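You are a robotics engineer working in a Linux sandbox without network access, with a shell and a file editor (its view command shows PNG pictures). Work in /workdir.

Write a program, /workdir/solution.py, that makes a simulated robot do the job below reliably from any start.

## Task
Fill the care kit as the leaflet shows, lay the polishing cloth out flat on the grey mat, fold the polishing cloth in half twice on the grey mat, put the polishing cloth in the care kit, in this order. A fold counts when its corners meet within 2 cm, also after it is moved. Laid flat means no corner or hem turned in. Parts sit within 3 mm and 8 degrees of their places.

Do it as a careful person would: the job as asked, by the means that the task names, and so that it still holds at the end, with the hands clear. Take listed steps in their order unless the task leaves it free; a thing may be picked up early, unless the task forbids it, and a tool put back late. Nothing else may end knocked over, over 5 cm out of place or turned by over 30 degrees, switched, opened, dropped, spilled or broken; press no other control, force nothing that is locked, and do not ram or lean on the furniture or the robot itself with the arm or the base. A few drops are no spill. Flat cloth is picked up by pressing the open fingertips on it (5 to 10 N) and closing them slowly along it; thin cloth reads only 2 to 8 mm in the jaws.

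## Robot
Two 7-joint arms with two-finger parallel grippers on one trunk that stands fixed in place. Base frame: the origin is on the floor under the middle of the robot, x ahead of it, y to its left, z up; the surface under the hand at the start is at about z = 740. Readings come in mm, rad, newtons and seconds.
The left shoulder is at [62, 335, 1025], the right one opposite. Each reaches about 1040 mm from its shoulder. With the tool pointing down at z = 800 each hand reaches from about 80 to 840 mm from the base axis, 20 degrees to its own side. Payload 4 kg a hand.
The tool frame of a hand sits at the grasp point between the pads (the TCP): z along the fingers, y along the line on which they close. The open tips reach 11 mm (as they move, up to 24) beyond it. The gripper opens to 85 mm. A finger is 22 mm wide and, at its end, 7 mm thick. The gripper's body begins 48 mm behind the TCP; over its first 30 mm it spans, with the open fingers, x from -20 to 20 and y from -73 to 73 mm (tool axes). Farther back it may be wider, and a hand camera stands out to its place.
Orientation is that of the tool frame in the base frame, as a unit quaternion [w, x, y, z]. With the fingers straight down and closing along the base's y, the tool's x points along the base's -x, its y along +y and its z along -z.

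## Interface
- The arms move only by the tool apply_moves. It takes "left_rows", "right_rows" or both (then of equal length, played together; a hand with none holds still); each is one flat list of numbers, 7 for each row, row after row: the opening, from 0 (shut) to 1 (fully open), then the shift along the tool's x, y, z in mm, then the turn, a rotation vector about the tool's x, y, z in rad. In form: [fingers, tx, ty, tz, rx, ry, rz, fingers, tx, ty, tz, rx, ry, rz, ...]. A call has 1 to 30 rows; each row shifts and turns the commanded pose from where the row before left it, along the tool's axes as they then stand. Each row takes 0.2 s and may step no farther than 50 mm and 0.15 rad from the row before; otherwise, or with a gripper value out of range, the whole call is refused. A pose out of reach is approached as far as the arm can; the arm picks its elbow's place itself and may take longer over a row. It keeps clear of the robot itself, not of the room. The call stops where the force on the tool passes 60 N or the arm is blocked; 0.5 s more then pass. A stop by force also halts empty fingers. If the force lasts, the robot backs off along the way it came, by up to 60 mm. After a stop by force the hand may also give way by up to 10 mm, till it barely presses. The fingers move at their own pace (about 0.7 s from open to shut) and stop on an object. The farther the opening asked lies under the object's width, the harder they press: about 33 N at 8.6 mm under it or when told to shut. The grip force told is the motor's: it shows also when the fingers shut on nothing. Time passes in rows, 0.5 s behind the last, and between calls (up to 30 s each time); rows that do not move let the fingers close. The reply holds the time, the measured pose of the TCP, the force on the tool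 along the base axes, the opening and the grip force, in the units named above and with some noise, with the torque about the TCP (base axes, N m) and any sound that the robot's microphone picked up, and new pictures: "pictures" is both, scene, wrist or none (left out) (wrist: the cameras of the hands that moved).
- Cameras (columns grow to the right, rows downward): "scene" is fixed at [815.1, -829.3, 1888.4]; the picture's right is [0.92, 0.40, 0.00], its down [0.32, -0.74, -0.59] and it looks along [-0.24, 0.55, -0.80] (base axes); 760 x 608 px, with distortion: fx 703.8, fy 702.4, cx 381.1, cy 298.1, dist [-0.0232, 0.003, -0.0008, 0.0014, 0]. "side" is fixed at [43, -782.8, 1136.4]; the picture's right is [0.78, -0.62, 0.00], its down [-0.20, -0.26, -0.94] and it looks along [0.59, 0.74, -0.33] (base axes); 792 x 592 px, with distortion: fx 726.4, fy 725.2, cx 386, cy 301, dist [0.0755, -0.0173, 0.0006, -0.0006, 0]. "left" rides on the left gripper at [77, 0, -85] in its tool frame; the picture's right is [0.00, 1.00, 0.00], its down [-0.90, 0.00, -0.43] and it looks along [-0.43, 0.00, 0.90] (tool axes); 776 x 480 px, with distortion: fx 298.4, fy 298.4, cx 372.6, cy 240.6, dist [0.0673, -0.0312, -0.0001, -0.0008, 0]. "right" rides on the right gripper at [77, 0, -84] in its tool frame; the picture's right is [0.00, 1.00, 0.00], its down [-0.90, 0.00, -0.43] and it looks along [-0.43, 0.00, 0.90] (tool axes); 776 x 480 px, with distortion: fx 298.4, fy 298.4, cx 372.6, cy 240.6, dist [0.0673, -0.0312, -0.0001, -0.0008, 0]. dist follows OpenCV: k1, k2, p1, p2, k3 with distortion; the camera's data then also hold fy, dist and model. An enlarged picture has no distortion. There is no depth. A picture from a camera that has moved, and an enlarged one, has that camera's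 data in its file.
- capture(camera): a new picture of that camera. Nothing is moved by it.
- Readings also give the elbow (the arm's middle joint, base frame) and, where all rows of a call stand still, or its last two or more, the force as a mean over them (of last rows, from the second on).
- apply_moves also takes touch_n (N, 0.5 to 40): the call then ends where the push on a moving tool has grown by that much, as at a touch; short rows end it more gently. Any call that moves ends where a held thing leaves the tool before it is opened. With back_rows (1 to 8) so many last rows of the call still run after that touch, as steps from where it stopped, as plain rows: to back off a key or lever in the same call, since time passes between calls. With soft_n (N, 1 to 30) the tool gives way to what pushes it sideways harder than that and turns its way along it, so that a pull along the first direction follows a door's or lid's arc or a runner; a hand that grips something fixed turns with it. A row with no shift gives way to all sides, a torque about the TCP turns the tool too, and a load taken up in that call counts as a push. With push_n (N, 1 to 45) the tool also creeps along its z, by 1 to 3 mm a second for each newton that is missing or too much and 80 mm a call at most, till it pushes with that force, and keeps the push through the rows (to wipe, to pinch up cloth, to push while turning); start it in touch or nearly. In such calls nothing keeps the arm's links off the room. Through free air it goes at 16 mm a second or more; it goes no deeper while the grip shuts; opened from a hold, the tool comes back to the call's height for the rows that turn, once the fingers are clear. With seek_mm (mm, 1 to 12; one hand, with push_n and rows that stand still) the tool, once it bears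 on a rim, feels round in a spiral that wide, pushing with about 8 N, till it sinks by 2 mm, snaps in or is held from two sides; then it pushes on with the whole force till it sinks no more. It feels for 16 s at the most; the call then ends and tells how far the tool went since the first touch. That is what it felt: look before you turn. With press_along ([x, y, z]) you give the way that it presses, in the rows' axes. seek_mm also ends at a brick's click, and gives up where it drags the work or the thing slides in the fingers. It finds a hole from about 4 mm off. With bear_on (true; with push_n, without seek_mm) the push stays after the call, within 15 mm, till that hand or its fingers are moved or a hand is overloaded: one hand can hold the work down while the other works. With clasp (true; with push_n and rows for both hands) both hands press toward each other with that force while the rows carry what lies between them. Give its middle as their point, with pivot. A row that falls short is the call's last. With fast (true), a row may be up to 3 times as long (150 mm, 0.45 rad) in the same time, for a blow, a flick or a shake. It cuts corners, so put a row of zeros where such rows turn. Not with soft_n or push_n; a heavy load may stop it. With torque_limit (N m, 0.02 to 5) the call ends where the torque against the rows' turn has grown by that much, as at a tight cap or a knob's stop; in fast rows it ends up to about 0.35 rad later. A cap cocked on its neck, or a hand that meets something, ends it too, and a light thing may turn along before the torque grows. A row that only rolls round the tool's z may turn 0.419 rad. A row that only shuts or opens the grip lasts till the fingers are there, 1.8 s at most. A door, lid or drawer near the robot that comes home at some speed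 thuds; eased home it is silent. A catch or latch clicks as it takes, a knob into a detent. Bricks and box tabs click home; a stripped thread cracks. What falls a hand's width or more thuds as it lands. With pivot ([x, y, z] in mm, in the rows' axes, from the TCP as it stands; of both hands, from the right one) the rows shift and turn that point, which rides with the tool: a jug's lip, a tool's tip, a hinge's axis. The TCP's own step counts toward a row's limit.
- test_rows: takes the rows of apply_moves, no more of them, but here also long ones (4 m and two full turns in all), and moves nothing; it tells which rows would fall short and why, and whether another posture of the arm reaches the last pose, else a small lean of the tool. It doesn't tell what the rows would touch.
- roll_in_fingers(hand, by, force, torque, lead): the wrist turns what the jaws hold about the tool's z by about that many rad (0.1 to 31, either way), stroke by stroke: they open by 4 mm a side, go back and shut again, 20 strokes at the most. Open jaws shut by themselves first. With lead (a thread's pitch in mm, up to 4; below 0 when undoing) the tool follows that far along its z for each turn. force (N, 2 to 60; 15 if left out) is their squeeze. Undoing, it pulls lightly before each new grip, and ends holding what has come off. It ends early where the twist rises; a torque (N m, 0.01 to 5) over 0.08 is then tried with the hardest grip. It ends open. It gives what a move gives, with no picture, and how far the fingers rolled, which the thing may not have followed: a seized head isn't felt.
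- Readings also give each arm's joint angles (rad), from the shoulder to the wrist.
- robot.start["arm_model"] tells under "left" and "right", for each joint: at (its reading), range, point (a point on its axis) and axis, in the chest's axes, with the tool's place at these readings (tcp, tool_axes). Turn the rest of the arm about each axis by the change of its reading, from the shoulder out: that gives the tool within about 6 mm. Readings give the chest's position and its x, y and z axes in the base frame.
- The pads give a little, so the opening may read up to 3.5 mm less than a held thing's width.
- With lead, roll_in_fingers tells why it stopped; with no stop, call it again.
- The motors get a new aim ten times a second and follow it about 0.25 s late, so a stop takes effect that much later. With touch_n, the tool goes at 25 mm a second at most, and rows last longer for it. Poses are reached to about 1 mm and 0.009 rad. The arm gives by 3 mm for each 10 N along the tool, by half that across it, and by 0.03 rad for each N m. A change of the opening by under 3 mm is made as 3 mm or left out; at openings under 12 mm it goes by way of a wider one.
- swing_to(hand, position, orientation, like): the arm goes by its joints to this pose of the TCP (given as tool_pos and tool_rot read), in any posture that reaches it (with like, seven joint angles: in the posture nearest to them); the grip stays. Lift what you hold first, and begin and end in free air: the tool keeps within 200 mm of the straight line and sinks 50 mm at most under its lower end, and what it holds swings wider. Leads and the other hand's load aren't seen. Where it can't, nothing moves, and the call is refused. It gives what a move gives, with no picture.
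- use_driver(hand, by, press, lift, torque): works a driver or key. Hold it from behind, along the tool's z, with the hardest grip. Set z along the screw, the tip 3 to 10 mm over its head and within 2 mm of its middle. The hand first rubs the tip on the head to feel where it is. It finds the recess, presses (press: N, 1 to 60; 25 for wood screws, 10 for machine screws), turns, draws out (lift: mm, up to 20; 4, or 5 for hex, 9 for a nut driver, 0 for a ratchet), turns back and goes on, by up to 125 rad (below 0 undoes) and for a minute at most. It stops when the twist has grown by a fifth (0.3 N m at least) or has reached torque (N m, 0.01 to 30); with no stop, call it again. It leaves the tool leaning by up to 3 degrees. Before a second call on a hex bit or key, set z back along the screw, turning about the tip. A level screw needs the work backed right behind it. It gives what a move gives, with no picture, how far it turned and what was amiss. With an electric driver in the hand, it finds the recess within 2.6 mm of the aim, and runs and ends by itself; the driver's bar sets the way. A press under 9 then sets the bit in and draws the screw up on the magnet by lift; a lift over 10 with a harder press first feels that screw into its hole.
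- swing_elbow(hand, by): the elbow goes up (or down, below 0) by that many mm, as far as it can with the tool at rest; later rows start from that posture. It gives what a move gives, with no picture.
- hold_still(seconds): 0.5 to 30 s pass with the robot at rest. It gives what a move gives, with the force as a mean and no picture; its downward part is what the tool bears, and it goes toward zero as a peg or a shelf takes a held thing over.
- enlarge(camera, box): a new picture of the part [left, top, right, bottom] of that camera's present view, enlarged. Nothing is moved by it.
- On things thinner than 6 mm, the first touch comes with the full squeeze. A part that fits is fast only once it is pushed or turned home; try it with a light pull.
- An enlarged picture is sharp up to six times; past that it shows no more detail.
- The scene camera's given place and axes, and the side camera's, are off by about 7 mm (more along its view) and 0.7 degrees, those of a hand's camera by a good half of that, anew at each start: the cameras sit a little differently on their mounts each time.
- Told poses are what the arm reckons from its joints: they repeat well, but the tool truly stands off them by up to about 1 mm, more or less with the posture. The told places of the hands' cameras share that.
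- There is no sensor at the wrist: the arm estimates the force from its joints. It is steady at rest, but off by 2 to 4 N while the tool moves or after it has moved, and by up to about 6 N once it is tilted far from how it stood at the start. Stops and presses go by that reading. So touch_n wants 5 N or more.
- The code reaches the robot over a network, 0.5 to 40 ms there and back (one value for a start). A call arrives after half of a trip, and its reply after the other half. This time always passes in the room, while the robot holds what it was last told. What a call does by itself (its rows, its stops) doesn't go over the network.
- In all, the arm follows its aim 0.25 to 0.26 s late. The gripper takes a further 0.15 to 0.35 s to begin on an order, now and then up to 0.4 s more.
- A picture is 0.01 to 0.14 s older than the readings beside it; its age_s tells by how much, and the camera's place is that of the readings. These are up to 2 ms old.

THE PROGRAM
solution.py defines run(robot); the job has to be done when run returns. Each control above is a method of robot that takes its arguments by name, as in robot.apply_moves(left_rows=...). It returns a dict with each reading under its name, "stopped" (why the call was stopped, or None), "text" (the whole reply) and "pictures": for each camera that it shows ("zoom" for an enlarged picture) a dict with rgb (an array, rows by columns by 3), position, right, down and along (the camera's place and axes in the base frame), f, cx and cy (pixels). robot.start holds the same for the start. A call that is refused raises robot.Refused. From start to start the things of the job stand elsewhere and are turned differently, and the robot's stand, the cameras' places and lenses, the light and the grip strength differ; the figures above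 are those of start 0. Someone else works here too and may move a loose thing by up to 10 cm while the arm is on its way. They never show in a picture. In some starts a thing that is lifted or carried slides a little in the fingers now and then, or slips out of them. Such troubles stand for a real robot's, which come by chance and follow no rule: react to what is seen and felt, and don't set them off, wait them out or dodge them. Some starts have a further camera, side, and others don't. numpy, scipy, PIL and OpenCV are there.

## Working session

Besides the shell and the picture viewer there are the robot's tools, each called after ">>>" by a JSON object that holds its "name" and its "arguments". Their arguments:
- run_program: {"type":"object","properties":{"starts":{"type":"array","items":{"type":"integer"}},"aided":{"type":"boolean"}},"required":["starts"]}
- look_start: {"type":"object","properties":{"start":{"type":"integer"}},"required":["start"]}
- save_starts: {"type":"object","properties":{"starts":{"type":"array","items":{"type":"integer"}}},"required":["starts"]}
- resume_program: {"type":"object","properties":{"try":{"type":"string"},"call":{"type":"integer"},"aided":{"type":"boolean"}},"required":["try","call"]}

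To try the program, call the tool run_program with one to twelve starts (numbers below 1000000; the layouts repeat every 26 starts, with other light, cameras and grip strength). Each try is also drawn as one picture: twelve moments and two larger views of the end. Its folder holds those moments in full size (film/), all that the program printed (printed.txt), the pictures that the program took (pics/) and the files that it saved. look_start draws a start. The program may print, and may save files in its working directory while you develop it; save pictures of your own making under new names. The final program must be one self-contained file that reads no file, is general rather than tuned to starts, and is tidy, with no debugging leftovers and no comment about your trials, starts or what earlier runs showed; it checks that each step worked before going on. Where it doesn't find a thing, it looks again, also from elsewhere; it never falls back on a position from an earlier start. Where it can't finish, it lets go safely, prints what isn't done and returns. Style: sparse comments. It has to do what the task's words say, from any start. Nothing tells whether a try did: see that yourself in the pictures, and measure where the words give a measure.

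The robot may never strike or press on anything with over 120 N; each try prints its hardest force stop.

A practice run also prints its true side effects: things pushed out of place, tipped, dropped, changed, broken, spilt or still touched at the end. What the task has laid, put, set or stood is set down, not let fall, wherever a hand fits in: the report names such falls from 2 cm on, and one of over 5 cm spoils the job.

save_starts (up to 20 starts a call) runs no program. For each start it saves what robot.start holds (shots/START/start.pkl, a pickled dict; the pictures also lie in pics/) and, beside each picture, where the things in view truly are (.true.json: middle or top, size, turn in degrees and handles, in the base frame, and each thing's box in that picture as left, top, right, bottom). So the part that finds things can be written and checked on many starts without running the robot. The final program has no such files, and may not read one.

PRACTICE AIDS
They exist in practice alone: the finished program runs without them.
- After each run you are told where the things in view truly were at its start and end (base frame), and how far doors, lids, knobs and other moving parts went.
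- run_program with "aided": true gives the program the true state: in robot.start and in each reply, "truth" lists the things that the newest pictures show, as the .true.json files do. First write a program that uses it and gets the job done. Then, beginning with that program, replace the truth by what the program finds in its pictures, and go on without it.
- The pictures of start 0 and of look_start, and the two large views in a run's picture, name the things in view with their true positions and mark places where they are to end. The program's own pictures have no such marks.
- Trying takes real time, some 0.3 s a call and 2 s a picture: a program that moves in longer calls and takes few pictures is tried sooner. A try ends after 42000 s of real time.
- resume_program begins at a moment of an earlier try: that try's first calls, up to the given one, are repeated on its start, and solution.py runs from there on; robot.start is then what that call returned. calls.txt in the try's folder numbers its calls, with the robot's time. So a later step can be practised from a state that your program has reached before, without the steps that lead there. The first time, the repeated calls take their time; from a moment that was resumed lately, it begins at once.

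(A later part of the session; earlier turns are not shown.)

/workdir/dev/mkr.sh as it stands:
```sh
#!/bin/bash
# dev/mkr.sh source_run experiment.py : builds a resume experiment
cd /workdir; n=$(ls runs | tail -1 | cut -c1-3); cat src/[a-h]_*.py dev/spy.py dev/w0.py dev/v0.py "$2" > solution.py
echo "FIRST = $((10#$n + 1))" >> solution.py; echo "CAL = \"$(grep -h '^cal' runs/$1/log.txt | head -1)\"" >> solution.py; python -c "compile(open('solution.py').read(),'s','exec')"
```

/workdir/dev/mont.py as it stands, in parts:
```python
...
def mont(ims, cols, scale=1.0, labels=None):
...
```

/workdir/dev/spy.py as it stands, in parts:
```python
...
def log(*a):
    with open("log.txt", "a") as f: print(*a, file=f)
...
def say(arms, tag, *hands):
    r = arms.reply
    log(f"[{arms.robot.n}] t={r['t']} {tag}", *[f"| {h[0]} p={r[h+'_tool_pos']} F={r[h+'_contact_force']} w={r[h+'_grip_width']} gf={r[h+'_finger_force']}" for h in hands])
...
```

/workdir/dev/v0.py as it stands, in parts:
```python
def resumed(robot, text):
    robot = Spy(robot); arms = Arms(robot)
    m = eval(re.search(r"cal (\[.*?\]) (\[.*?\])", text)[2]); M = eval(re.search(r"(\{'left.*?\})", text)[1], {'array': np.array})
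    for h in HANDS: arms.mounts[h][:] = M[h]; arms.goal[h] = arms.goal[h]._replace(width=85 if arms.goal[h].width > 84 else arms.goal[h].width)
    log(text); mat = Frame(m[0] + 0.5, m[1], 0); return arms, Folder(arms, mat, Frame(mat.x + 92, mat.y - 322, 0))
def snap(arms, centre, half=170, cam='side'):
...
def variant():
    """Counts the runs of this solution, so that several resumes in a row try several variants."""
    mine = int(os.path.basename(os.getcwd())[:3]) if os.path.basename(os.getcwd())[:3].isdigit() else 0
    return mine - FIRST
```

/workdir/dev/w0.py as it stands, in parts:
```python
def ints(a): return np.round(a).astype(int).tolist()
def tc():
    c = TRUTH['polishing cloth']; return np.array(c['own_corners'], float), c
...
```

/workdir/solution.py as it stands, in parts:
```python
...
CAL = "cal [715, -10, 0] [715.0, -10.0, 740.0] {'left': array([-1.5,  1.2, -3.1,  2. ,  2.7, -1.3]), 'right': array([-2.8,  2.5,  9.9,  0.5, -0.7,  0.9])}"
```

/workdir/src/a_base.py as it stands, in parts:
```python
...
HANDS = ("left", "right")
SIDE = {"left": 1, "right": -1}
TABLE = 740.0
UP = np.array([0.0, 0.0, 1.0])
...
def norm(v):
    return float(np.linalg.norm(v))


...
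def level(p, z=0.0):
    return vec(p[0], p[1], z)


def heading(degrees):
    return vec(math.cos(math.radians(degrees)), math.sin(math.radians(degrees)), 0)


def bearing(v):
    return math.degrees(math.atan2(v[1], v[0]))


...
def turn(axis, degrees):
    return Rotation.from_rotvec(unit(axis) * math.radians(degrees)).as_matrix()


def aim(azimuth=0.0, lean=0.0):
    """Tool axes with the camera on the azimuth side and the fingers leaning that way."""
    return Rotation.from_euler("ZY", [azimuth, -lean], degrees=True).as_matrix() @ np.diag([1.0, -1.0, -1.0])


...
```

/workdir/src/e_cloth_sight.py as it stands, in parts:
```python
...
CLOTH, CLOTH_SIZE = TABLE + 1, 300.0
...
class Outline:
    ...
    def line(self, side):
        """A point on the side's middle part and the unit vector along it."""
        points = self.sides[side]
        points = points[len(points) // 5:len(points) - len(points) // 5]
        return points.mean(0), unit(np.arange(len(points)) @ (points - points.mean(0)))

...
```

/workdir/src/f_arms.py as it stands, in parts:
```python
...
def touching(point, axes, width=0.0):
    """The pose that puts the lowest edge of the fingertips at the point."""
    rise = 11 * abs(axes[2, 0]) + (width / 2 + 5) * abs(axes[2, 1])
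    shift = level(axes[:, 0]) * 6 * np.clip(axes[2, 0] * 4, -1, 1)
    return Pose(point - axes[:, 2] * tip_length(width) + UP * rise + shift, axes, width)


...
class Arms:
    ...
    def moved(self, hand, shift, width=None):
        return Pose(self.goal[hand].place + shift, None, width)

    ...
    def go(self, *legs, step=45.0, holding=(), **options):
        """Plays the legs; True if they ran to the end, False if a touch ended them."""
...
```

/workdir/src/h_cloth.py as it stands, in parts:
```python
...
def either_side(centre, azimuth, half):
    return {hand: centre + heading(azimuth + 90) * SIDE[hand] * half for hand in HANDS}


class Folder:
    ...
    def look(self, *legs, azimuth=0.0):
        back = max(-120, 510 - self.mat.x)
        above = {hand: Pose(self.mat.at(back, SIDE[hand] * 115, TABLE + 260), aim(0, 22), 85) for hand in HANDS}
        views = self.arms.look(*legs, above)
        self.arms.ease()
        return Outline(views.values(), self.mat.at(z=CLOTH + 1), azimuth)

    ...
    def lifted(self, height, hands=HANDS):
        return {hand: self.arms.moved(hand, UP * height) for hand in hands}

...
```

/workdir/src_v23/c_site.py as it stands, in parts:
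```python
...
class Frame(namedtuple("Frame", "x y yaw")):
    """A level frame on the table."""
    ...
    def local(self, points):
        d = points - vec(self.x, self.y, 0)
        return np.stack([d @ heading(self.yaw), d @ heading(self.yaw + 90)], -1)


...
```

```bash
cd /workdir; grep -h -A3 "TRIAL" runs/00[5-9]*/printed.txt runs/01[0-4]*/printed.txt 2>/dev/null | cut -c1-170 | grep -v "^--" | grep -E "TRIAL|lift" | head -70; for f in x8 x9; do echo "== $f"; grep -n -A22 "def fold2\|def transfer" dev/$f.py | cut -c1-200 | head -60; done
```

```text
== x8
70:def fold2(g,M,C,sg,w,inset):
71-    h='right'; L,Rr=(C[0]+C[3])/2,(C[1]+C[2])/2; d=unit((L-Rr)*V(1,1,0)); az=deg(d)-90
72-    P=(L+Rr)/2+dirv(az)*sg*inset; P[2]=742; R=aim(az,0)
73-    gather(g,{h:P},{h:R},w,pre=[{h:(at(P+UP*80,R),R,w/85)}]); held(g,[h])
74-    x=P[0]-M[0]; L=150-w/2
75-    def one(s,z,t):
76-        Q=tilt(aim(0,0),(1,0,0),t*50); return {h:(at(M+V(x,-70+s,z),Q),Q)}
77-    g.go({h:(g.cmd[h][0]+V(0,0,L+10),)},one(L+50,L+25,0),step=35); g.show('up',[h])
78-    g.snap('side',M+V(x,70,80),150); g.cloth('hang')
79-    g.go(one(L+50,L+12,0),one(L-5,L-22,.2),one(55,48,.6),one(15,10,1),{**one(0,4,1),'step':10},step=25); g.show('laid',[h])
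80-    B=g.cmd[h][0]
81-    g.go({h:(B+UP*5,None,16/85),'n':3},{h:(B+V(0,-45,30),),'step':12},{h:(B+V(0,-45,140),)},{'right':(M+V(x-80,0,200),aim(0,25))},pictures='wrist')
82-    return view(g,M,'fold2')
83:def transfer(g,M,C,mode,w,inset):
84-    h='right'; o=yellow(g,h,744); K=M+V(-58,-322,5); print('outline',o.min(0).round(),o.max(0).round())
85-    x0,x1=np.percentile(o[:,0],[3,97]); xm=(x0+x1)/2; y0=o[abs(o[:,0]-xm)<25][:,1].min()
86-    P=V(xm,y0+inset,744); R=aim(90,10); L=150-inset; end=K+V(0,-(L-75+8),0)
87-    gather(g,{h:P},{h:R},w,press=4.5,pre=[{h:(at(P+UP*80,R),R,w/85)}]); held(g,[h])
88-    def one(s,z,l): return {h:(at(end+V(0,s,z),aim(90,l)),aim(90,l))}
89-    if mode=='hang':
90-        g.go({h:(at(P+V(0,30,L+25),aim(90,45)),aim(90,45))},one(L+15,L+45,45),step=35); g.show('up',[h]); g.snap('side',K+V(0,60,80),180); g.cloth('hang')
91-        g.go(one(L+15,L+5,45),one(L-40,L-35,40),one(45,42,25),one(12,14,12),{**one(0,8,10),'step':10},step=25); g.show('laid',[h])
92-    else:
93-        g.go({h:(at(P+V(0,-40,60),R),R)},one(150,65,15),step=25); g.show('up',[h]); g.snap('side',K+V(0,100,40),180); g.cloth('hang')
94-        g.go(one(30,55,15),one(-5,14,10),{**one(-10,8,10),'step':10},step=25); g.show('laid',[h]); end=end+V(0,-10,0)
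95-    unpinch(g,{h:end+UP*4},{h:R},w,press=3.5,n=7,then=[{h:(K+V(-80,0,200),aim(0,25))}],pictures='wrist'); view(g,K,'kit')
96-VAR=[(-1,(64,70),('low',50,16)),(1,(64,70),('hang',50,16)),(-1,(84,70),('hang',40,12)),
97-     (1,(84,70),('low',40,12)),(-1,(64,55),('low',60,25)),(1,(50,70),('low',30,10))]
98-def run(robot):
99-    g=Rig(robot); g.cams=robot.start['pictures']; M=V(*g.truth['grey mat_top']['top']); v=VAR[(startno()//26)%6]; print(v)
100-    g.face()
101-    C=pass1(g,M,40)
102-    C=fold1(g,M,C,v[0])
103-    C=fold2(g,M,C,v[0],*v[1])
104-    transfer(g,M,C,*v[2])
== x9
80:def fold2(g,M,C,w,lr):
81-    far,near=(C[2]+C[3])/2,(C[0]+C[1])/2; d=unit((far-near)*V(1,1,0)); az=deg(d); n=V(-d[1],d[0],0)
82-    mid=(far+near)/2; P={'right':mid+n*8,'left':mid+n*134}
83-    for h in HANDS: P[h][2]=742
84-    R=sides(az,0,lr)
85-    gather(g,P,R,w,pre=[{h:(at(P[h]+UP*80,R[h]),R[h],w/85) for h in HANDS}]); held(g)
86-    half=np.linalg.norm(P['left']-P['right'])/2; end=M+V(-40,0,0)
87-    t=laydown(g,end,half,150-w/2,lr,'mat',[{h:(g.cmd[h][0]+V(0,0,150-w/2),) for h in HANDS}])
88-    g.go({'left':(M+V(-60,300,240),aim(0,25)),'right':(M+V(-80,0,200),aim(0,25))},pictures='wrist')
89-    return view(g,M,'fold2'),end,half,t
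90:def transfer(g,M,end,half,t,wf,lr,mode):
91-    K=M+V(-58,-322,5); apex=end+V(-wf/2+2,0,0); R=sides(0,0,lr)
92-    if mode[0]=='top':
93-        w=mode[1]; P={h:apex+V(9+w/2,S[h]*half,4) for h in HANDS}
94-        gather(g,P,R,w,press=4.5,pre=[{h:(at(P[h]+V(0,S[h]*30,120),R[h]),R[h],w/85) for h in HANDS},{h:(at(P[h]+UP*45,R[h],w),) for h in HANDS}],tries=0); L=150-9-w
95-    else:
96-        w=mode[1]; t=min(t,mode[2]); Q=sides(0,t,lr); c=math.cos(math.radians(t))
97-        def low(x,z,w): return {h:(at(apex+V(x+c*w/2,S[h]*half,z),Q[h],w),Q[h],w/85) for h in HANDS}
98-        g.go({h:(at(apex+V(0,S[h]*(half+30),120),Q[h]),Q[h],w/85) for h in HANDS},low(-18,40,w),{**low(-18,0,w),'step':10},{**low(12,0,w),'step':8},{**low(18,0,12),'n':5},{**low(18,1,0),'n':1},low(
99-    held(g); g.snap('side',apex+V(40,0,10),110)
100-    laydown(g,K+V(-48,0,0),half,L,lr,'kit',[{h:(g.cmd[h][0]+V(50,0,L+45),) for h in HANDS}])
101-    g.go({'left':(M+V(-60,100,280),aim(0,25)),'right':(K+V(-20,0,200),aim(0,25))},pictures='wrist'); view(g,K,'kit')
102-VAR={7:(34,50,22,('top',50)),19:(38,62,22,('scoop',36,40)),1:(34,62,22,('top',60)),14:(38,50,14,('scoop',44,25)),
103-     0:(34,56,14,('top',44)),11:(38,56,22,('scoop',44,45)),15:(34,44,22,('top',56)),4:(38,50,22,('scoop',36,45))}
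104-def run(robot):
105-    g=Rig(robot); g.cams=robot.start['pictures']; M=V(*g.truth['grey mat_top']['top']); v=VAR[startno()%26]; print(v)
106-    g.face()
107-    C=pass1(g,M,v[0])
108-    C=tug(g,M,C)
109-    C=fold1(g,M,C)
110-    C,end,half,t=fold2(g,M,C,v[1],v[2])
111-    transfer(g,M,end,half,t,v[1],v[2],v[3])
```

```bash
cd /workdir; ls runs/007_start0 runs/007_start0/pics | head -40; for d in runs/007_start0 runs/007_start26 runs/007_start52 runs/007_start78 runs/007_start104 runs/007_start130; do echo $d; cat $d/*.txt | grep -E "TRIAL|lift" | cut -c1-150 | head -8; done
```

```text
runs/007_start0:
calls.txt
film
film.png
pics
printed.txt
solution.py

runs/007_start0/pics:
000_left.json
000_left.png
000_right.json
000_right.png
000_scene.json
000_scene.png
000_side.json
000_side.png
003_left.json
003_left.png
003_right.json
003_right.png
008_zoom.json
008_zoom.png
009_zoom.json
009_zoom.png
010_zoom.json
010_zoom.png
012_left.json
012_left.png
012_right.json
012_right.png
runs/007_start0
runs/007_start26
runs/007_start52
runs/007_start78
runs/007_start104
runs/007_start130
```

```bash
cd /workdir; for d in runs/008_start*; do echo $d; cat $d/printed.txt | grep -E "TRIAL|lift" | cut -c1-150 | head -8; done; head -c 1500 runs/007_start0/printed.txt; grep -l "TRIAL" runs/*/printed.txt
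```

```text
runs/008_start0
runs/008_start1
runs/008_start12
runs/008_start19
runs/008_start6
runs/008_start7
VAR (0, 30, 32, 0, 6, 2)
   cloth  [[506.0, -50.0, 741.0], [457.0, -130.0, 749.0], [724.0, -157.0, 741.0], [728.0, 84.0, 742.0]] open 0.44 top 772.0
[2] t=8.5 rt=25  | l p=[535.7, -61.8, 780.1] F=[0.9, 0.2, -2.3] w=30.4 gf=0.2 | r p=[701.2, -134.5, 780.0] F=[0.2, 0.6, -1.5] w=29.6 gf=0.0
[3] t=9.7 rt=38 down | l p=[535.8, -61.9, 764.7] F=[0.1, 0.0, 1.1] w=30.4 gf=0.1 | r p=[701.1, -134.1, 764.6] F=[-1.4, 0.5, 2.9] w=29.9 gf=0.1
   contact {'left': np.float64(0.09311046841798998), 'right': np.float64(-0.00688953158203276)}
[4] t=18.3 rt=169 pinch | l p=[535.4, -61.5, 765.2] F=[-0.1, 0.2, 1.8] w=1.5 gf=33.4 | r p=[701.6, -134.5, 765.1] F=[0.2, -1.6, 4.5] w=1.5 gf=32.6
[5] t=19.6 rt=194 up | l p=[564.0, -72.8, 834.3] F=[-0.1, 0.0, -1.1] w=1.5 gf=33.3 | r p=[679.5, -112.8, 833.3] F=[0.8, -2.0, 0.0] w=1.5 gf=32.5
   cloth  [[542.0, -69.0, 809.0], [460.0, -132.0, 742.0], [679.0, -122.0, 792.0], [731.0, 80.0, 743.0]] open 0.41 top 818.0
   corner in tool left [ -5. -22.  25.]
   corner in tool right [-7.  6. 41.]
[10] t=25.0 rt=263 open | l p=[524.5, -89.1, 833.7] F=[0.2, 0.6, -0.6] w=34.3 gf=0.0 | r p=[680.3, -155.7, 833.5] F=[-0.2, -0.8, -0.3] w=33.7 gf=0.2
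   cloth  [[513.0, -38.0, 741.0], [460.0, -131.0, 741.0], [711.0, -157.0, 741.0], [731.0, 80.0, 743.0]] open 0.47 top 775.0
```

```bash
cd /workdir; grep -l "TRIAL" runs/*/solution.py; grep -l "doze" runs/*/solution.py;  for d in runs/00[3-9]* runs/01[0-6]*; do echo -n "$d $(wc -l < $d/printed.txt) | "; done; echo; cat runs/009_start7/printed.txt | cut -c1-160 | head -50
```

```text
runs/009_start111/solution.py
runs/009_start137/solution.py
runs/009_start33/solution.py
runs/009_start59/solution.py
runs/009_start7/solution.py
runs/009_start85/solution.py
runs/010_start85/solution.py
runs/012_start59/solution.py
runs/013_start59/solution.py
runs/019_start0/solution.py
runs/019_start1/solution.py
runs/019_start11/solution.py
runs/019_start14/solution.py
runs/019_start15/solution.py
runs/019_start19/solution.py
runs/019_start2/solution.py
runs/019_start22/solution.py
runs/019_start3/solution.py
runs/019_start4/solution.py
runs/019_start6/solution.py
runs/019_start7/solution.py
runs/009_start111/solution.py
runs/009_start137/solution.py
runs/009_start33/solution.py
runs/009_start59/solution.py
runs/009_start7/solution.py
runs/009_start85/solution.py
runs/003_start0 70 | runs/004_start0 24 | runs/005_start0 16 | runs/006_start0 13 | runs/006_start1 13 | runs/006_start19 13 | runs/007_start0 12 | runs/007_start104 31 | runs/007_start130 12 | runs/007_start156 31 | runs/007_start182 12 | runs/007_start208 12 | runs/007_start234 12 | runs/007_start26 12 | runs/007_start260 12 | runs/007_start286 12 | runs/007_start52 12 | runs/007_start78 12 | runs/008_start0 0 | runs/008_start1 0 | runs/008_start12 0 | runs/008_start19 0 | runs/008_start6 0 | runs/008_start7 0 | runs/009_start111 0 | runs/009_start137 0 | runs/009_start33 0 | runs/009_start59 0 | runs/009_start7 0 | runs/009_start85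 0 | runs/010_start85 0 | runs/011_start111 0 | runs/011_start137 0 | runs/011_start33 0 | runs/011_start59 0 | runs/011_start7 0 | runs/011_start85 0 | runs/012_start59 0 | runs/013_start59 0 | runs/014_start111 0 | runs/014_start137 0 | runs/014_start33 0 | runs/014_start59 0 | runs/014_start7 0 | runs/014_start85 0 | runs/015_start0 0 | runs/015_start1 0 | runs/015_start11 0 | runs/015_start14 0 | runs/015_start15 0 | runs/015_start19 0 | runs/015_start4 0 | runs/015_start7 0 | runs/016_start0 0 | 
```

```bash
cd /workdir; ls runs/009_start7; for d in runs/009_start* runs/010* runs/012* runs/013*; do echo $d; cat $d/log.txt | grep -E "TRIAL|lift" | cut -c1-130 | head -8; done
```

```text
calls.txt
film
film.png
log.txt
pics
printed.txt
solution.py
runs/009_start111
runs/009_start137
runs/009_start33
runs/009_start59
runs/009_start7
runs/009_start85
TRIAL ('along', 80, 4) 0
[31] t=77.4 rt=936 lift | r p=[544.8, -107.0, 808.9] F=[0.3, -0.8, -0.2] w=2.6 gf=18.1
TRIAL ('doze', 60, 4) -85
[39] t=90.7 rt=1066 lift | r p=[458.7, -66.8, 807.5] F=[0.8, -0.8, -0.9] w=7.3 gf=14.9
TRIAL ('half', 30, 7) 85
[47] t=104.6 rt=1153 lift | r p=[630.2, -114.3, 805.7] F=[-0.4, 0.5, -0.6] w=2.3 gf=14.7
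runs/010_start85
TRIAL ('push', 44, 20) -65
[4] t=83.0 rt=136 lift | r p=[474.3, -118.9, 790.7] F=[0.3, 0.2, -1.2] w=3.3 gf=4.7
TRIAL ('rim', 30, 3) 65
[9] t=97.3 rt=252 lift | r p=[603.6, -136.7, 788.8] F=[0.1, 1.2, 0.4] w=1.7 gf=22.5
runs/012_start59
TRIAL 64 3.5
[15] t=78.3 rt=172 lift | r p=[545.1, -109.4, 804.7] F=[0.0, 0.0, -0.8] w=3.2 gf=9.0
runs/013_start59
TRIAL 64 12
[16] t=77.0 rt=337 lift | r p=[545.6, -107.4, 804.4] F=[0.0, -0.8, -1.0] w=3.2 gf=7.0
```

```bash
cd /workdir; cat runs/024_start157/log.txt | cut -c1-220 | head -40; cat dev/rel.py; python dev/rel.py 020; sed -n '/def stow/,/^def /p' runs/020_start104/solution.py | head -40
```

```text
   swing l True 10.2s [-0.7  0.4 -1.2  1.5  0.4  1.5  2.6] [-0.6  0.2 -1.   1.8  0.5  0.8 -0.6]
   swing r True 9.8s [-0.2  0.3 -0.8  1.5  0.2  1.4  2.5] [-0.6  0.2 -1.   1.8  0.5  0.8 -0.6]
cal [715, -10, 0] [715.0, -10.0, 740.0] {'left': array([-1.5,  1.2, -3.1,  2. ,  2.7, -1.3]), 'right': array([-2.8,  2.5,  9.9,  0.5, -0.7,  0.9])}
{'shift': 0} {'width': 42, 'bare': 9}
[5] t=28.8 flatten
  [6] see A=0.420 L=[346, 58, 300, 142] tips=[86, 120, 83, 85, 97] T [[600, 24], [531, -37], [783, -134], [853, 94]] open=0.44 top=772 max=348
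[6] t=31.9 spread
   pinch 38 l=4.5/8 r=1.9/26
  [17] see A=0.877 L=[278, 291, 291, 261] tips=[87, 101, 89, 97] T [[571, 134], [570, -162], [865, -141], [852, 123]] open=0.92 top=760 max=403
[17] t=62.2 tug
  [19] see A=0.943 L=[287, 289, 299, 293] tips=[91, 96, 91, 95] T [[582, 134], [570, -158], [871, -159], [872, 136]] open=0.97 top=748 max=421
[19] t=71.2 tug
  [21] see A=0.953 L=[294, 299, 299, 292] tips=[89, 96, 92, 85] T [[570, 140], [570, -162], [870, -159], [868, 136]] open=0.99 top=748 max=424
[21] t=78.0 fold_once
   pinch 42 l=2.4/4 r=2.4/4
  [27] see A=0.489 L=[301, 148, 298, 145] tips=[87, 99, 95, 95] T [[563, -110], [563, -107], [844, -2], [842, -5]] open=0.51 top=752 max=301
[27] t=107.5 fold_twice
   pinch 42 l=2.9/8 r=2.9/3
   overhang [149, 150] true far up/low [134, 147] near up/low [128, 149]
    hang l=2.4/6 r=2.9/3 ten -1.5 [[632, -30, 741], [665, -66, 755], [687, -35, 753], [702, 11, 741]]
   swing r True 4.9s [ 1.   0.5  0.9  1.6 -0.4  0.9 -0.1] [-0.   0.5 -0.8  1.5  0.7  1.  -0.9]
  [36] see A=0.308 L=[151, 146, 136, 189] tips=[100, 97, 93, 87, 108] T [[724, 116], [737, 21], [723, 38], [698, 131]] open=0.32 top=768 max=117
   excess [582, -22, 51] [-14, -49]
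[36] t=143.1 stow
   pinch 60 l=6.7/11 r=6.4/14
    plough l=6.7/11 r=6.4/14 ten -0.7 [[729, 120, 741], [746, 22, 741], [731, 42, 743], [698, 135, 744]]
    hang l=6.4/10 r=3.2/6 ten -1.5 [[654, 86, 741], [658, -9, 741], [668, 78, 769], [688, 137, 829]]
  [45] see A=0.310 L=[101, 152, 135, 221] tips=[106, 94, 91] T [[732, -295], [713, -358], [736, -300], [675, -232]] open=0.31 top=777 max=132
# corner offsets per stage:  python dev/rel.py 023
import sys,glob,re,numpy as np
for d in sorted(glob.glob(f'/workdir/runs/{sys.argv[1]}_*'),key=lambda s:int(s.split('start')[1])):
    out=[];stage=''
    for l in open(d+'/log.txt'):
        m=re.match(r'\[\d+\] t=\S+ (\w+)$',l.strip())
        if m: stage=m[1]; continue
        if 'TROUBLE' in l: out.append(l.strip()[:70])
        m=re.search(r'see A=.*T (\[\[.*\]\])',l)
        if m and stage in('fold_once','fold_twice','stow','square_up'):
            C=np.array(eval(m[1])); D=np.linalg.norm(C[:,None]-C[None],axis=2)
            if D.max()<200:
                R=C-C.mean(0); out.append(f"{stage[-5:]} {D.max():.0f} "+' '.join(f"{x:+.0f},{y:+.0f}" for x,y in R))
            elif stage=='fold_once':
                out.append("once "+' '.join(f"{x:+d},{y:+d}" for x,y in (C[1]-C[0],C[2]-C[3])))
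    print(d.split('start')[1],' | '.join(out))
104 TROUBLE Trouble('the cloth would not lie flat')
105 once +8,-13 +8,+3 | TROUBLE Trouble('the cloth would not lie flat')
106 once +8,-13 +9,+5 | twice 79 +8,+36 -13,-40 -12,-26 +18,+32 | stow 171 +30,+80 -21,-83 -20,-66 +10,+68 | TROUBLE Trouble('the cloth would not lie flat')
107 once +2,-8 +8,+2 | TROUBLE Trouble('the cloth would not lie flat')
108 once +3,-5 +5,+5 | twice 42 +9,-5 -10,-20 -5,+5 +5,+19 | stow 27 +11,-5 +3,-11 -13,+1 -0,+16 | TROUBLE Trouble('the cloth would not lie flat')
111 once +0,+2 +3,+7 | TROUBLE Trouble('the cloth would not lie flat')
112 TROUBLE Trouble('the cloth would not lie flat')
115 once -4,+2 +4,+7 | TROUBLE Trouble('the cloth would not lie flat')
118 once -2,-4 +1,+2 | twice 25 +6,-7 -4,-12 -7,+6 +4,+12 | stow 28 +9,-12 -1,-11 -10,+7 +2,+15 | TROUBLE Trouble('the cloth would not lie flat')
119 once +1,+0 +5,+3 | TROUBLE Trouble('the cloth would not lie flat')
120 once -5,-6 +0,-5 | twice 125 -27,+58 -4,-65 -0,-36 +32,+42 | TROUBLE Trouble('the cloth would not lie flat')
123 TROUBLE Trouble('the cloth would not lie flat')
    def stow(self, square, pin=46, half=61):
        """One finger pins the square while the other ploughs its folded edge up against it."""
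        arms, kit, width = self.arms, self.kit, pin + 14
        edge = square.sides[1][20:-20]
        azimuth = bearing(edge[-1] - edge[0]) + 90
        way, across = heading(azimuth), heading(azimuth + 90)
        close = square.points[(square.points - edge.mean(0)) @ way < pin] @ across
        apex = edge.mean(0) + across * ((close.min() + close.max()) / 2 - edge.mean(0) @ across)

        def grip(z, w):
            tilt = min(14, math.degrees(math.asin(3 / max(w, 3))))
            return abreast(either_side(apex + way * (pin - w / 2) + UP * z, azimuth, half), azimuth, tilt, w)

        if not self.pinch(grip, width, abreast(either_side(apex + UP * 110, azimuth, half + 25), azimuth, 0, width), grip(35, width)):
            raise Slipped("the folded cloth was missed")
        length = CLOTH_SIZE / 2 - pin
        arms.go({hand: arms.moved(hand, vec(40, 0, length + 42)) for hand in HANDS}, step=30, holding=HANDS)
        self.lay_square(kit.at(-190, 0, KIT_FLOOR + 1), kit.yaw, half, length, 25, 28, 45)
        arms.go(self.lifted(60), {**self.aside("left"), "right": Pose(kit.at(-215, 0, TABLE + 200), aim(kit.yaw, 25), 85)})
        return Outline([arms.look({"right": Pose()})["right"]], kit.at(-150, 0, KIT_FLOOR + 4))


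# ---- development only
import os, pickle, time
TRUTH = {}
np.set_printoptions(precision=1, suppress=True, linewidth=200)
def log(*a):
```

```bash
cd /workdir; cat > dev/e2.py <<'EOF'
def pair(points, azimuth, leans, tilt=0.0, width=0.0):
    return {hand: touching(point, turn(heading(azimuth - 90), tilt) @ aim(azimuth - 90 * SIDE[hand], leans[hand]), width) for hand, point in points.items()}
def T3(): return ints(tc()[0])
def run(robot):
    arms, f = resumed(robot, CAL); log(os.getcwd(), variant()); mat = f.mat
    lr, pin, thick = [(0, 26, 2.6), (22, 26, 2.6), (10, 22, 2.6)][variant() % 3]
    leans = {"right": lr, "left": 46 - lr + lr / 11}
    strip = f.look(azimuth=20)
    point, along = strip.line(2); F = Frame(*point[:2], bearing(along))
    x, y = F.local(strip.points).T
    side = {"right": 13.0, "left": y[x < x.min() + 40].max() - 17}
    ends = {h: x[abs(y - s) < 8].min() for h, s in side.items()}
    log('frame', F, side, ends, 'true', F.local(tc()[0]))
    W = pin + 12
    def grip(z, w):
        tilt = math.degrees(math.asin(thick / (max(w, 14) + 6)))
        return pair({h: F.at(ends[h] + pin - w / 2, side[h], TABLE + z) for h in HANDS}, F.yaw, leans, tilt, w)
    high = {h: p._replace(place=p.place + heading(F.yaw + 90) * SIDE[h] * 30) for h, p in grip(110, W).items()}
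    arms.go(high, grip(40, W), grip(14, W)); arms.look(grip(5, W), grip(0, W), grip(-2, W), grip(-2, W), free=False); say(arms, 'down', *HANDS)
    snap(arms, F.at(ends["right"], 70, TABLE + 20), 90)
    arms.go(*(grip(-2, w) for w in np.linspace(W, 13, int((W - 13) / 4) + 1)[1:]), grip(-2, 0), grip(-1, 0)); say(arms, 'shut', *HANDS)
    arms.look({**{h: arms.moved(h, UP * 50 + heading(F.yaw) * 15) for h in HANDS}, "step": 15}, free=False); say(arms, 'up', *HANDS); log(T3(), arms.goal["right"].place)
    snap(arms, F.at(ends["right"], 70, TABLE + 30), 90)
    half = norm(level(F.at(ends["left"], side["left"]) - F.at(ends["right"], side["right"]))) / 2
    G = Frame(mat.x - 175, mat.y + 10, 0); L = 300 - pin
    def at(x, z, tilt=0): return pair(either_side(G.at(x, 0, CLOTH + z), G.yaw, half), G.yaw, leans, tilt)
    arms.go({h: arms.moved(h, UP * 130 + heading(F.yaw) * 50) for h in HANDS}, at(20, L + 25), at(-45, L + 14), {**at(-45, L + 14), "rows": 4}, step=30, holding=HANDS)
    snap(arms, G.at(-45, 0, CLOTH + 150), 200)
    arms.look(at(-35, L + 2), at(-5, L - 13), at(30, L - 28), at(160, 126), step=20, holding=HANDS, free=False); log('turn', T3())
    snap(arms, G.at(80, 0, CLOTH + 50), 130)
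    C = tc()[0]; tail = G.local(C[[2, 3]]).mean(0)
    G = Frame(*G.at(tail[0], tail[1] + side["right"] + half)[:2], G.yaw); log('tail', tail)
    arms.look(at(90, 66), at(pin + 14, 18), {**at(pin, 5), "step": 8}, step=20, holding=HANDS, free=False); log('down', T3())
    snap(arms, G.at(60, 0, CLOTH + 20), 110)
    def free(w, z): return pair(either_side(G.at(pin - w / 2, 0, CLOTH + z), G.yaw, half), G.yaw, leans, -w / 6, w)
    arms.go(free(0, 3), *(free(w, 2.5) for w in (14, 24, 34, 44, 44, 44)), free(44, 12), free(44, 40))
    sq = f.look(f.lifted(50)); log(T3())
    snap(arms, G.at(60, 0, CLOTH + 20), 110)
EOF
dev/mkr.sh 024_start157 dev/e2.py
```

```text
(no output)
```

>>> {"name": "resume_program", "arguments": {"try": "024_start157", "call": 27, "aided": true}}

```text
start 157: the program ran to its end; ended at 138 s after 17 calls; force stops 0; side effects: none; picture: runs/026_start157/film.png
truly, at the start (base frame, mm): link tube middle [663.0, 289.0, 769.0], turned 45.0 degrees; cleaner bottle middle [741.0, 306.0, 776.0], turned 0.0 degrees; polish tin middle [769.0, 427.0, 754.0], turned 79.0 degrees; black loupe middle [667.0, 229.0, 757.0], turned 131.0 degrees; polishing cloth middle [710.0, -27.0, 748.0], its own corners [[600.0, 24.0, 741.0], [531.0, -37.0, 748.0], [783.0, -134.0, 741.0], [853.0, 94.0, 741.0]], 44% lying open; grey mat top [715.0, -10.0, 740.0], turned -90.0 degrees; care kit top [657.0, -332.0, 745.0], turned -90.0 degrees
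truly, at the end (base frame, mm): link tube middle [663.0, 289.0, 769.0], turned 45.0 degrees; cleaner bottle middle [741.0, 306.0, 776.0], turned 0.0 degrees; polish tin middle [769.0, 427.0, 754.0], turned 79.0 degrees; black loupe middle [667.0, 229.0, 757.0], turned 131.0 degrees; polishing cloth middle [571.0, -4.0, 744.0], its own corners [[513.0, -81.0, 745.0], [512.0, -77.0, 748.0], [496.0, -82.0, 741.0], [489.0, -72.0, 743.0]], 27% lying open; grey mat top [715.0, -10.0, 740.0], turned -90.0 degrees; care kit top [657.0, -332.0, 745.0], turned -90.0 degrees; care kit middle [695.0, -332.0, 753.0], turned -90.0 degrees
```

```bash
cd /workdir; cat runs/026_start157/log.txt | cut -c1-240; ls runs/026_start157/pics | grep png | tr '\n' ' '; cat dev/mont.py
```

```text
cal [715, -10, 0] [715.0, -10.0, 740.0] {'left': array([-1.5,  1.2, -3.1,  2. ,  2.7, -1.3]), 'right': array([-2.8,  2.5,  9.9,  0.5, -0.7,  0.9])}
/workdir/runs/026_start157 0
  [1] see A=0.488 L=[300, 149, 298, 144] tips=[85, 100, 96, 95] T [[563, -110], [563, -107], [844, -2], [842, -5]] open=0.51 top=752 max=301
frame Frame(x=np.float64(704.2984831540435), y=np.float64(-57.36432769177698), yaw=18.60080164536173) {'right': 13.0, 'left': np.float64(130.66921018552378)} {'right': np.float64(-150.5292735488285), 'left': np.float64(-147.8992521968154)} 
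 [-149.8   -2. ]
 [ 150.1    7.9]
 [ 147.2    5.7]]
[3] t=114.5 down | l p=[523.5, 31.8, 764.9] F=[-0.5, 1.7, 2.5] w=38.1 gf=0.1 | r p=[562.5, -89.7, 763.9] F=[-2.3, -1.4, 2.9] w=38.4 gf=1.0
[6] t=117.2 shut | l p=[539.6, 37.2, 766.0] F=[-1.7, 0.3, 4.8] w=1.9 gf=25.5 | r p=[578.5, -84.4, 765.3] F=[-3.9, -1.4, 3.9] w=4.8 gf=4.6
[7] t=118.7 up | l p=[554.8, 43.3, 813.5] F=[1.2, 0.9, -0.9] w=1.6 gf=26.0 | r p=[593.0, -79.7, 813.6] F=[-0.6, -1.0, -2.3] w=4.5 gf=3.0
[[600, -97, 790], [599, -94, 793], [844, -2, 744], [842, -5, 741]] [593.4 -81.  813.5]
turn [[698, -76, 866], [698, -73, 870], [500, -81, 741], [497, -71, 743]]
tail [-42. -76.]
down [[522, -80, 745], [522, -77, 750], [498, -82, 741], [493, -71, 744]]
  [16] see A=0.256 L=[133, 145, 148, 149] tips=[127, 103, 110, 122] T [[513, -81], [512, -77], [496, -82], [489, -72]] open=0.27 top=758 max=26
[[513, -81, 745], [512, -77, 748], [496, -82, 741], [489, -72, 743]]
042_left.png 042_right.png 043_left.png 043_right.png 046_left.png 046_right.png 047_side.png 048_zoom.png 050_left.png 050_right.png 051_zoom.png 054_zoom.png 055_left.png 055_right.png 056_zoom.png 057_left.png 057_right.png 059_zoom.png 061_left.png 061_right.png 062_zoom.png import sys, cv2, numpy as np
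def mont(ims, cols, scale=1.0, labels=None):
    out=[]
    h=max(i.shape[0] for i in ims); w=max(i.shape[1] for i in ims)
    for k,i in enumerate(ims):
        c=np.zeros((h,w,3),np.uint8); c[:i.shape[0],:i.shape[1]]=i if i.ndim==3 else i[...,None]
        c=cv2.resize(c,None,fx=scale,fy=scale,interpolation=cv2.INTER_AREA if scale<1 else cv2.INTER_CUBIC)
        if labels: cv2.putText(c,str(labels[k]),(5,20),0,0.6,(0,0,255),2)
        out.append(c)
    while len(out)%cols: out.append(np.zeros_like(out[0]))
    return np.vstack([np.hstack(out[i:i+cols]) for i in range(0,len(out),cols)])
if __name__=='__main__':
    o=sys.argv[1]; cols=int(sys.argv[2]); sc=float(sys.argv[3]); fs=sys.argv[4:]
    cv2.imwrite(o,mont([cv2.imread(f) for f in fs],cols,sc,[f.replace('pics/','').replace('.png','')[-22:] for f in fs]))
```

```bash
cd /workdir; cat > dev/zz.sh <<'EOF'
#!/bin/bash
# dev/zz.sh run [cols] [width]: montage of the enlarged pictures
cd /workdir; python - "$@" <<'PY'
import sys, glob, cv2
sys.path.insert(0, 'dev'); from mont import mont
fs = sorted(glob.glob(f'runs/{sys.argv[1]}*/pics/*zoom.png')); W = int(sys.argv[3]) if len(sys.argv) > 3 else 520
ims = [cv2.imread(f) for f in fs]; ims = [cv2.resize(i, (W, int(W * .78)), interpolation=cv2.INTER_AREA) for i in ims]
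cv2.imwrite('view/z.png', mont(ims, int(sys.argv[2]) if len(sys.argv) > 2 else 3, 1.0, [f[-12:-9] for f in fs]))
PY
EOF
chmod +x dev/zz.sh; dev/zz.sh 026
```

```text
(no output)
```

View /workdir/view/z.png

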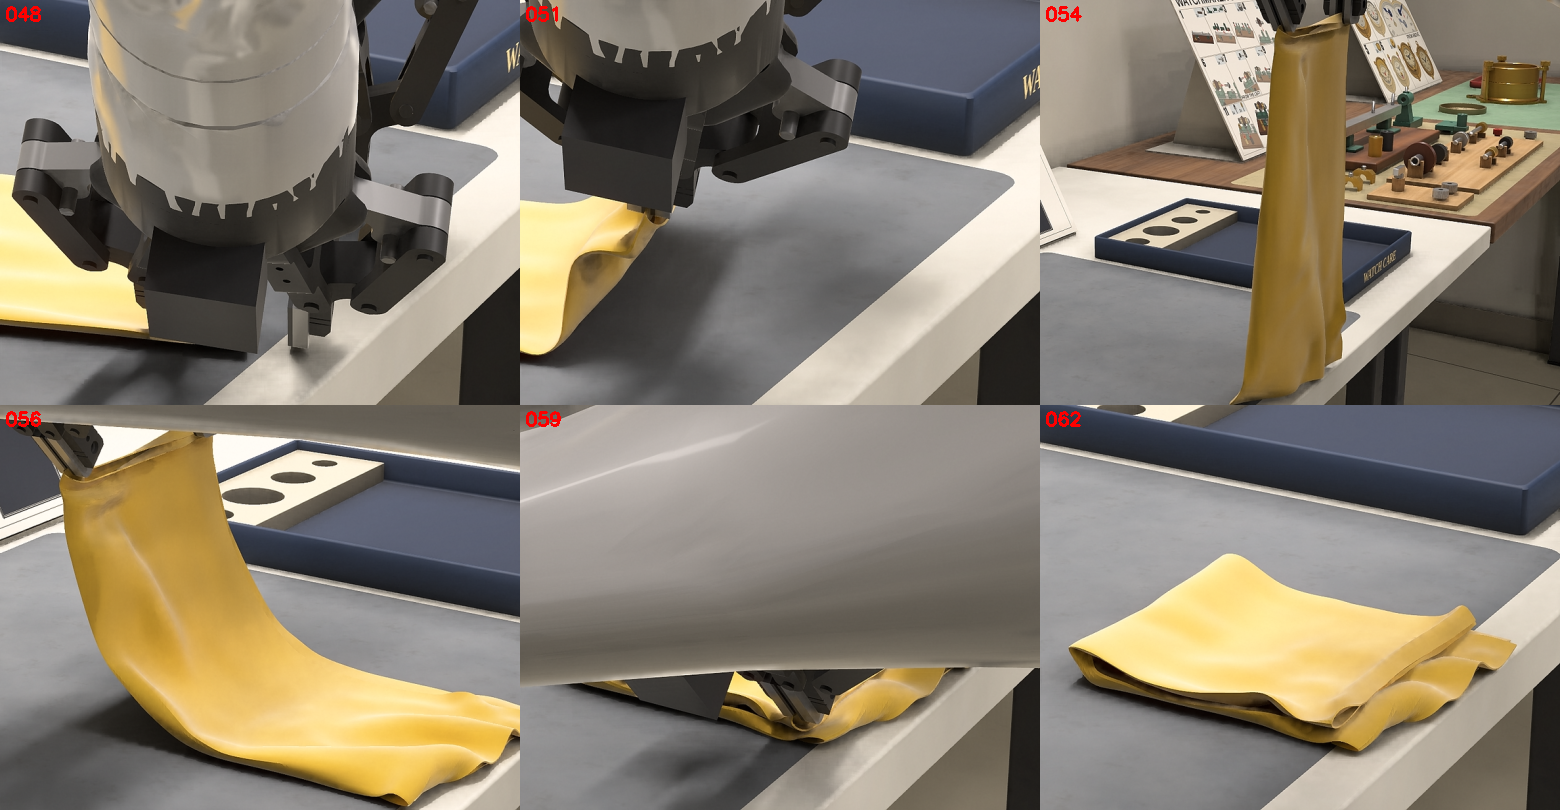

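```bash
cd /workdir; python dev/mont.py view/z.png 2 1.0 runs/026_start157/pics/{050_left,050_right,061_left,061_right}.png
```

```text
(no output)
```

View /workdir/view/z.png

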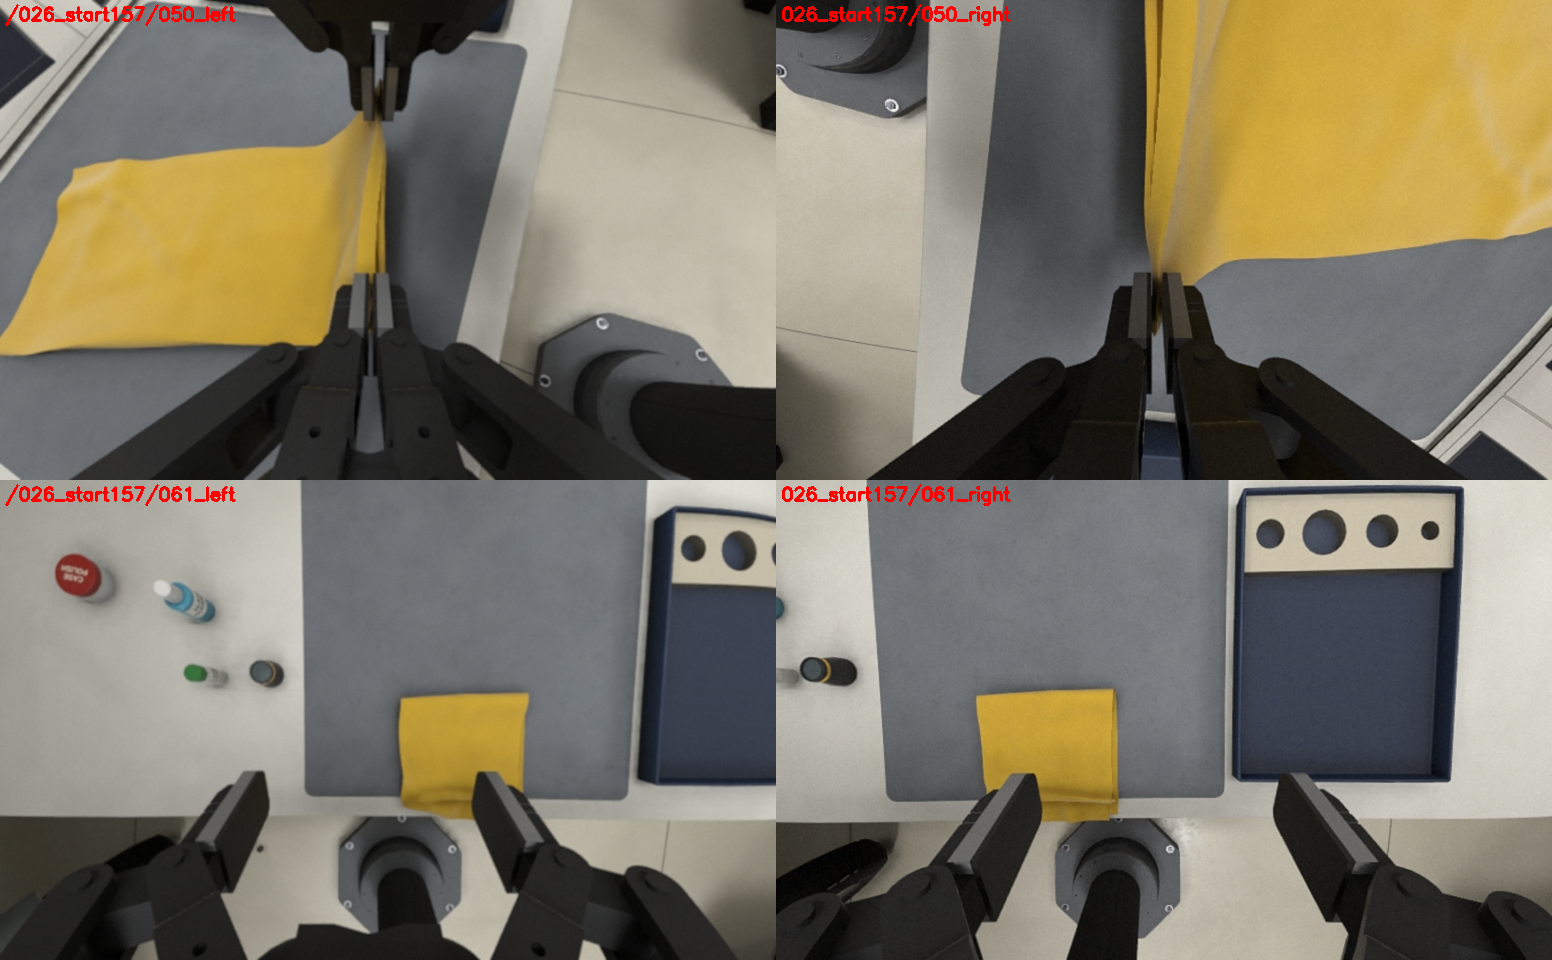

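```bash
cd /workdir; cat > dev/e2.py <<'EOF'
def pair(points, azimuth, leans, tilt=0.0, width=0.0):
    return {hand: touching(point, turn(heading(azimuth - 90), tilt) @ aim(azimuth - 90 * SIDE[hand], leans[hand]), width) for hand, point in points.items()}
def T3(): return ints(tc()[0])
def run(robot):
    arms, f = resumed(robot, CAL); log(os.getcwd(), variant()); mat = f.mat
    lr, pin, thick, W = [(22, 24, 2.6, 38), (8, 20, 2.6, 32), (0, 24, 2.0, 36)][variant() % 3]
    leans = {"right": lr, "left": 46 - lr + lr / 11}
    strip = f.look(azimuth=20)
    point, along = strip.line(2); F = Frame(*point[:2], bearing(along))
    x, y = F.local(strip.points).T
    side = {"right": 13.0, "left": y[x < x.min() + 40].max() - 17}
    ends = {h: x[abs(y - s) < 8].min() for h, s in side.items()}
    def grip(z, w):
        tilt = math.degrees(math.asin(thick / (max(w, 14) + 6)))
        return pair({h: F.at(ends[h] + pin - w / 2, side[h], TABLE + z) for h in HANDS}, F.yaw, leans, tilt, w)
    high = {h: p._replace(place=p.place + heading(F.yaw + 90) * SIDE[h] * 30) for h, p in grip(110, W).items()}
    arms.go(high, grip(40, W), grip(14, W)); arms.go(grip(5, W), grip(0, W), grip(-2, W), grip(-2, W), *(grip(-2, w) for w in np.linspace(W, 13, int((W - 13) / 4) + 1)[1:]), grip(-2, 0), grip(-1, 0)); say(arms, 'shut', *HANDS)
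    arms.look({**{h: arms.moved(h, UP * 50 + heading(F.yaw) * 10) for h in HANDS}, "step": 15}, free=False); say(arms, 'up', *HANDS); log(T3(), arms.goal["right"].place)
    half = norm(level(F.at(ends["left"], side["left"]) - F.at(ends["right"], side["right"]))) / 2
    G = Frame(mat.x - 35, mat.y + 10, 0)
    def at(x, z, tilt=0): return pair(either_side(G.at(x, 0, CLOTH + z), G.yaw, half), G.yaw, leans, tilt)
    arms.look(at(-245, 80), step=20, holding=HANDS, free=False); log('dragged', T3())
    arms.look(at(-200, 110), at(-150, 122), step=20, holding=HANDS, free=False); log('turn', T3())
    snap(arms, G.at(-80, 0, CLOTH + 50), 130)
    C = tc()[0]; tail = G.local(C[[2, 3]]).mean(0)
    G = Frame(*G.at(tail[0], tail[1] + side["right"] + half)[:2], G.yaw); log('tail', tail)
    arms.look(at(-85, 66), at(-pin - 12, 20), {**at(-pin + 3, 7), "step": 8}, step=20, holding=HANDS, free=False); log('down', T3())
    def free(w, z): return pair(either_side(G.at(-pin + 3 + w / 4, 0, CLOTH + z), G.yaw, half), G.yaw, leans, 0, w)
    arms.look(*(free(w, 7) for w in (14, 28, 42, 56, 56, 56)), free=False); log('open', T3())
    arms.go(free(56, 16), free(56, 45))
    sq = f.look(f.lifted(50)); log(T3())
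    snap(arms, G.at(-60, 0, CLOTH + 20), 110)
EOF
dev/mkr.sh 024_start157 dev/e2.py
```

```text
(no output)
```

>>> {"name": "resume_program", "arguments": {"try": "024_start157", "call": 27, "aided": true}}

```text
start 157: the program crashed; ended at 120 s after 6 calls; force stops 0; side effects: ck cloth is still touched; picture: runs/027_start157/film.png
truly, at the start (base frame, mm): link tube middle [663.0, 289.0, 769.0], turned 45.0 degrees; cleaner bottle middle [741.0, 306.0, 776.0], turned 0.0 degrees; polish tin middle [769.0, 427.0, 754.0], turned 79.0 degrees; black loupe middle [667.0, 229.0, 757.0], turned 131.0 degrees; polishing cloth middle [710.0, -27.0, 748.0], its own corners [[600.0, 24.0, 741.0], [531.0, -37.0, 748.0], [783.0, -134.0, 741.0], [853.0, 94.0, 741.0]], 44% lying open; grey mat top [715.0, -10.0, 740.0], turned -90.0 degrees; care kit top [657.0, -332.0, 745.0], turned -90.0 degrees
truly, at the end (base frame, mm): link tube middle [663.0, 289.0, 769.0], turned 45.0 degrees; cleaner bottle middle [741.0, 306.0, 776.0], turned 0.0 degrees; polish tin middle [769.0, 427.0, 754.0], turned 79.0 degrees; black loupe middle [667.0, 229.0, 757.0], turned 131.0 degrees; polishing cloth middle [621.0, -42.0, 759.0], its own corners [[563.0, -119.0, 742.0], [435.0, -73.0, 830.0], [698.0, -134.0, 743.0], [814.0, -38.0, 741.0]], 43% lying open; grey mat top [715.0, -10.0, 740.0], turned -90.0 degrees; care kit top [657.0, -332.0, 745.0], turned -90.0 degrees; care kit middle [695.0, -332.0, 753.0], turned -90.0 degrees
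Traceback (most recent call last):
  File "solution.py", line 1020, in run
    arms.look(at(-245, 80), step=20, holding=HANDS, free=False); log('dragged', T3())
    ~~~~~~~~~^^^^^^^^^^^^^^^^^^^^^^^^^^^^^^^^^^^^^^^^^^^^^^^^^^
  File "solution.py", line 502, in look
    self.go(*path, pictures="wrist", **options)
    ~~~~~~~^^^^^^^^^^^^^^^^^^^^^^^^^^^^^^^^^^^^
  File "solution.py", line 473, in go
    raise Slipped(f"the {hand} hand lost its hold")
<run_path>.Slipped: the left hand lost its hold
```

```bash
cd /workdir; r=$(ls runs | tail -1); tail -n +2 runs/$r/log.txt | cut -c1-240; dev/zz.sh $r 2 700
```

```text
/workdir/runs/027_start157 0
  [1] see A=0.488 L=[300, 149, 299, 144] tips=[85, 100, 96, 94] T [[563, -110], [563, -107], [844, -2], [842, -5]] open=0.51 top=752 max=301
[3] t=115.7 shut | l p=[539.6, 28.6, 767.3] F=[-1.7, -0.7, 4.5] w=4.8 gf=4.7 | r p=[577.5, -88.8, 767.2] F=[-3.8, -2.0, 5.0] w=1.3 gf=25.7
    <4> stopped in row 4 (left hand): the held thing left the tool; the commanded pose is now the measured one
[5] t=117.7 up | l p=[550.9, 34.0, 816.4] F=[0.4, 0.8, 0.0] w=0.0 gf=20.9 | r p=[587.3, -86.3, 815.5] F=[0.6, -1.1, -0.8] w=1.3 gf=25.6
[[574, -109, 742], [593, -96, 798], [844, -2, 743], [842, -5, 741]] [587.6 -86.5 815.8]Traceback (most recent call last):
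  File "<stdin>", line 5, in <module>
  File "/workdir/dev/mont.py", line 4, in mont
    h=max(i.shape[0] for i in ims); w=max(i.shape[1] for i in ims)
ValueError: max() iterable argument is empty
```

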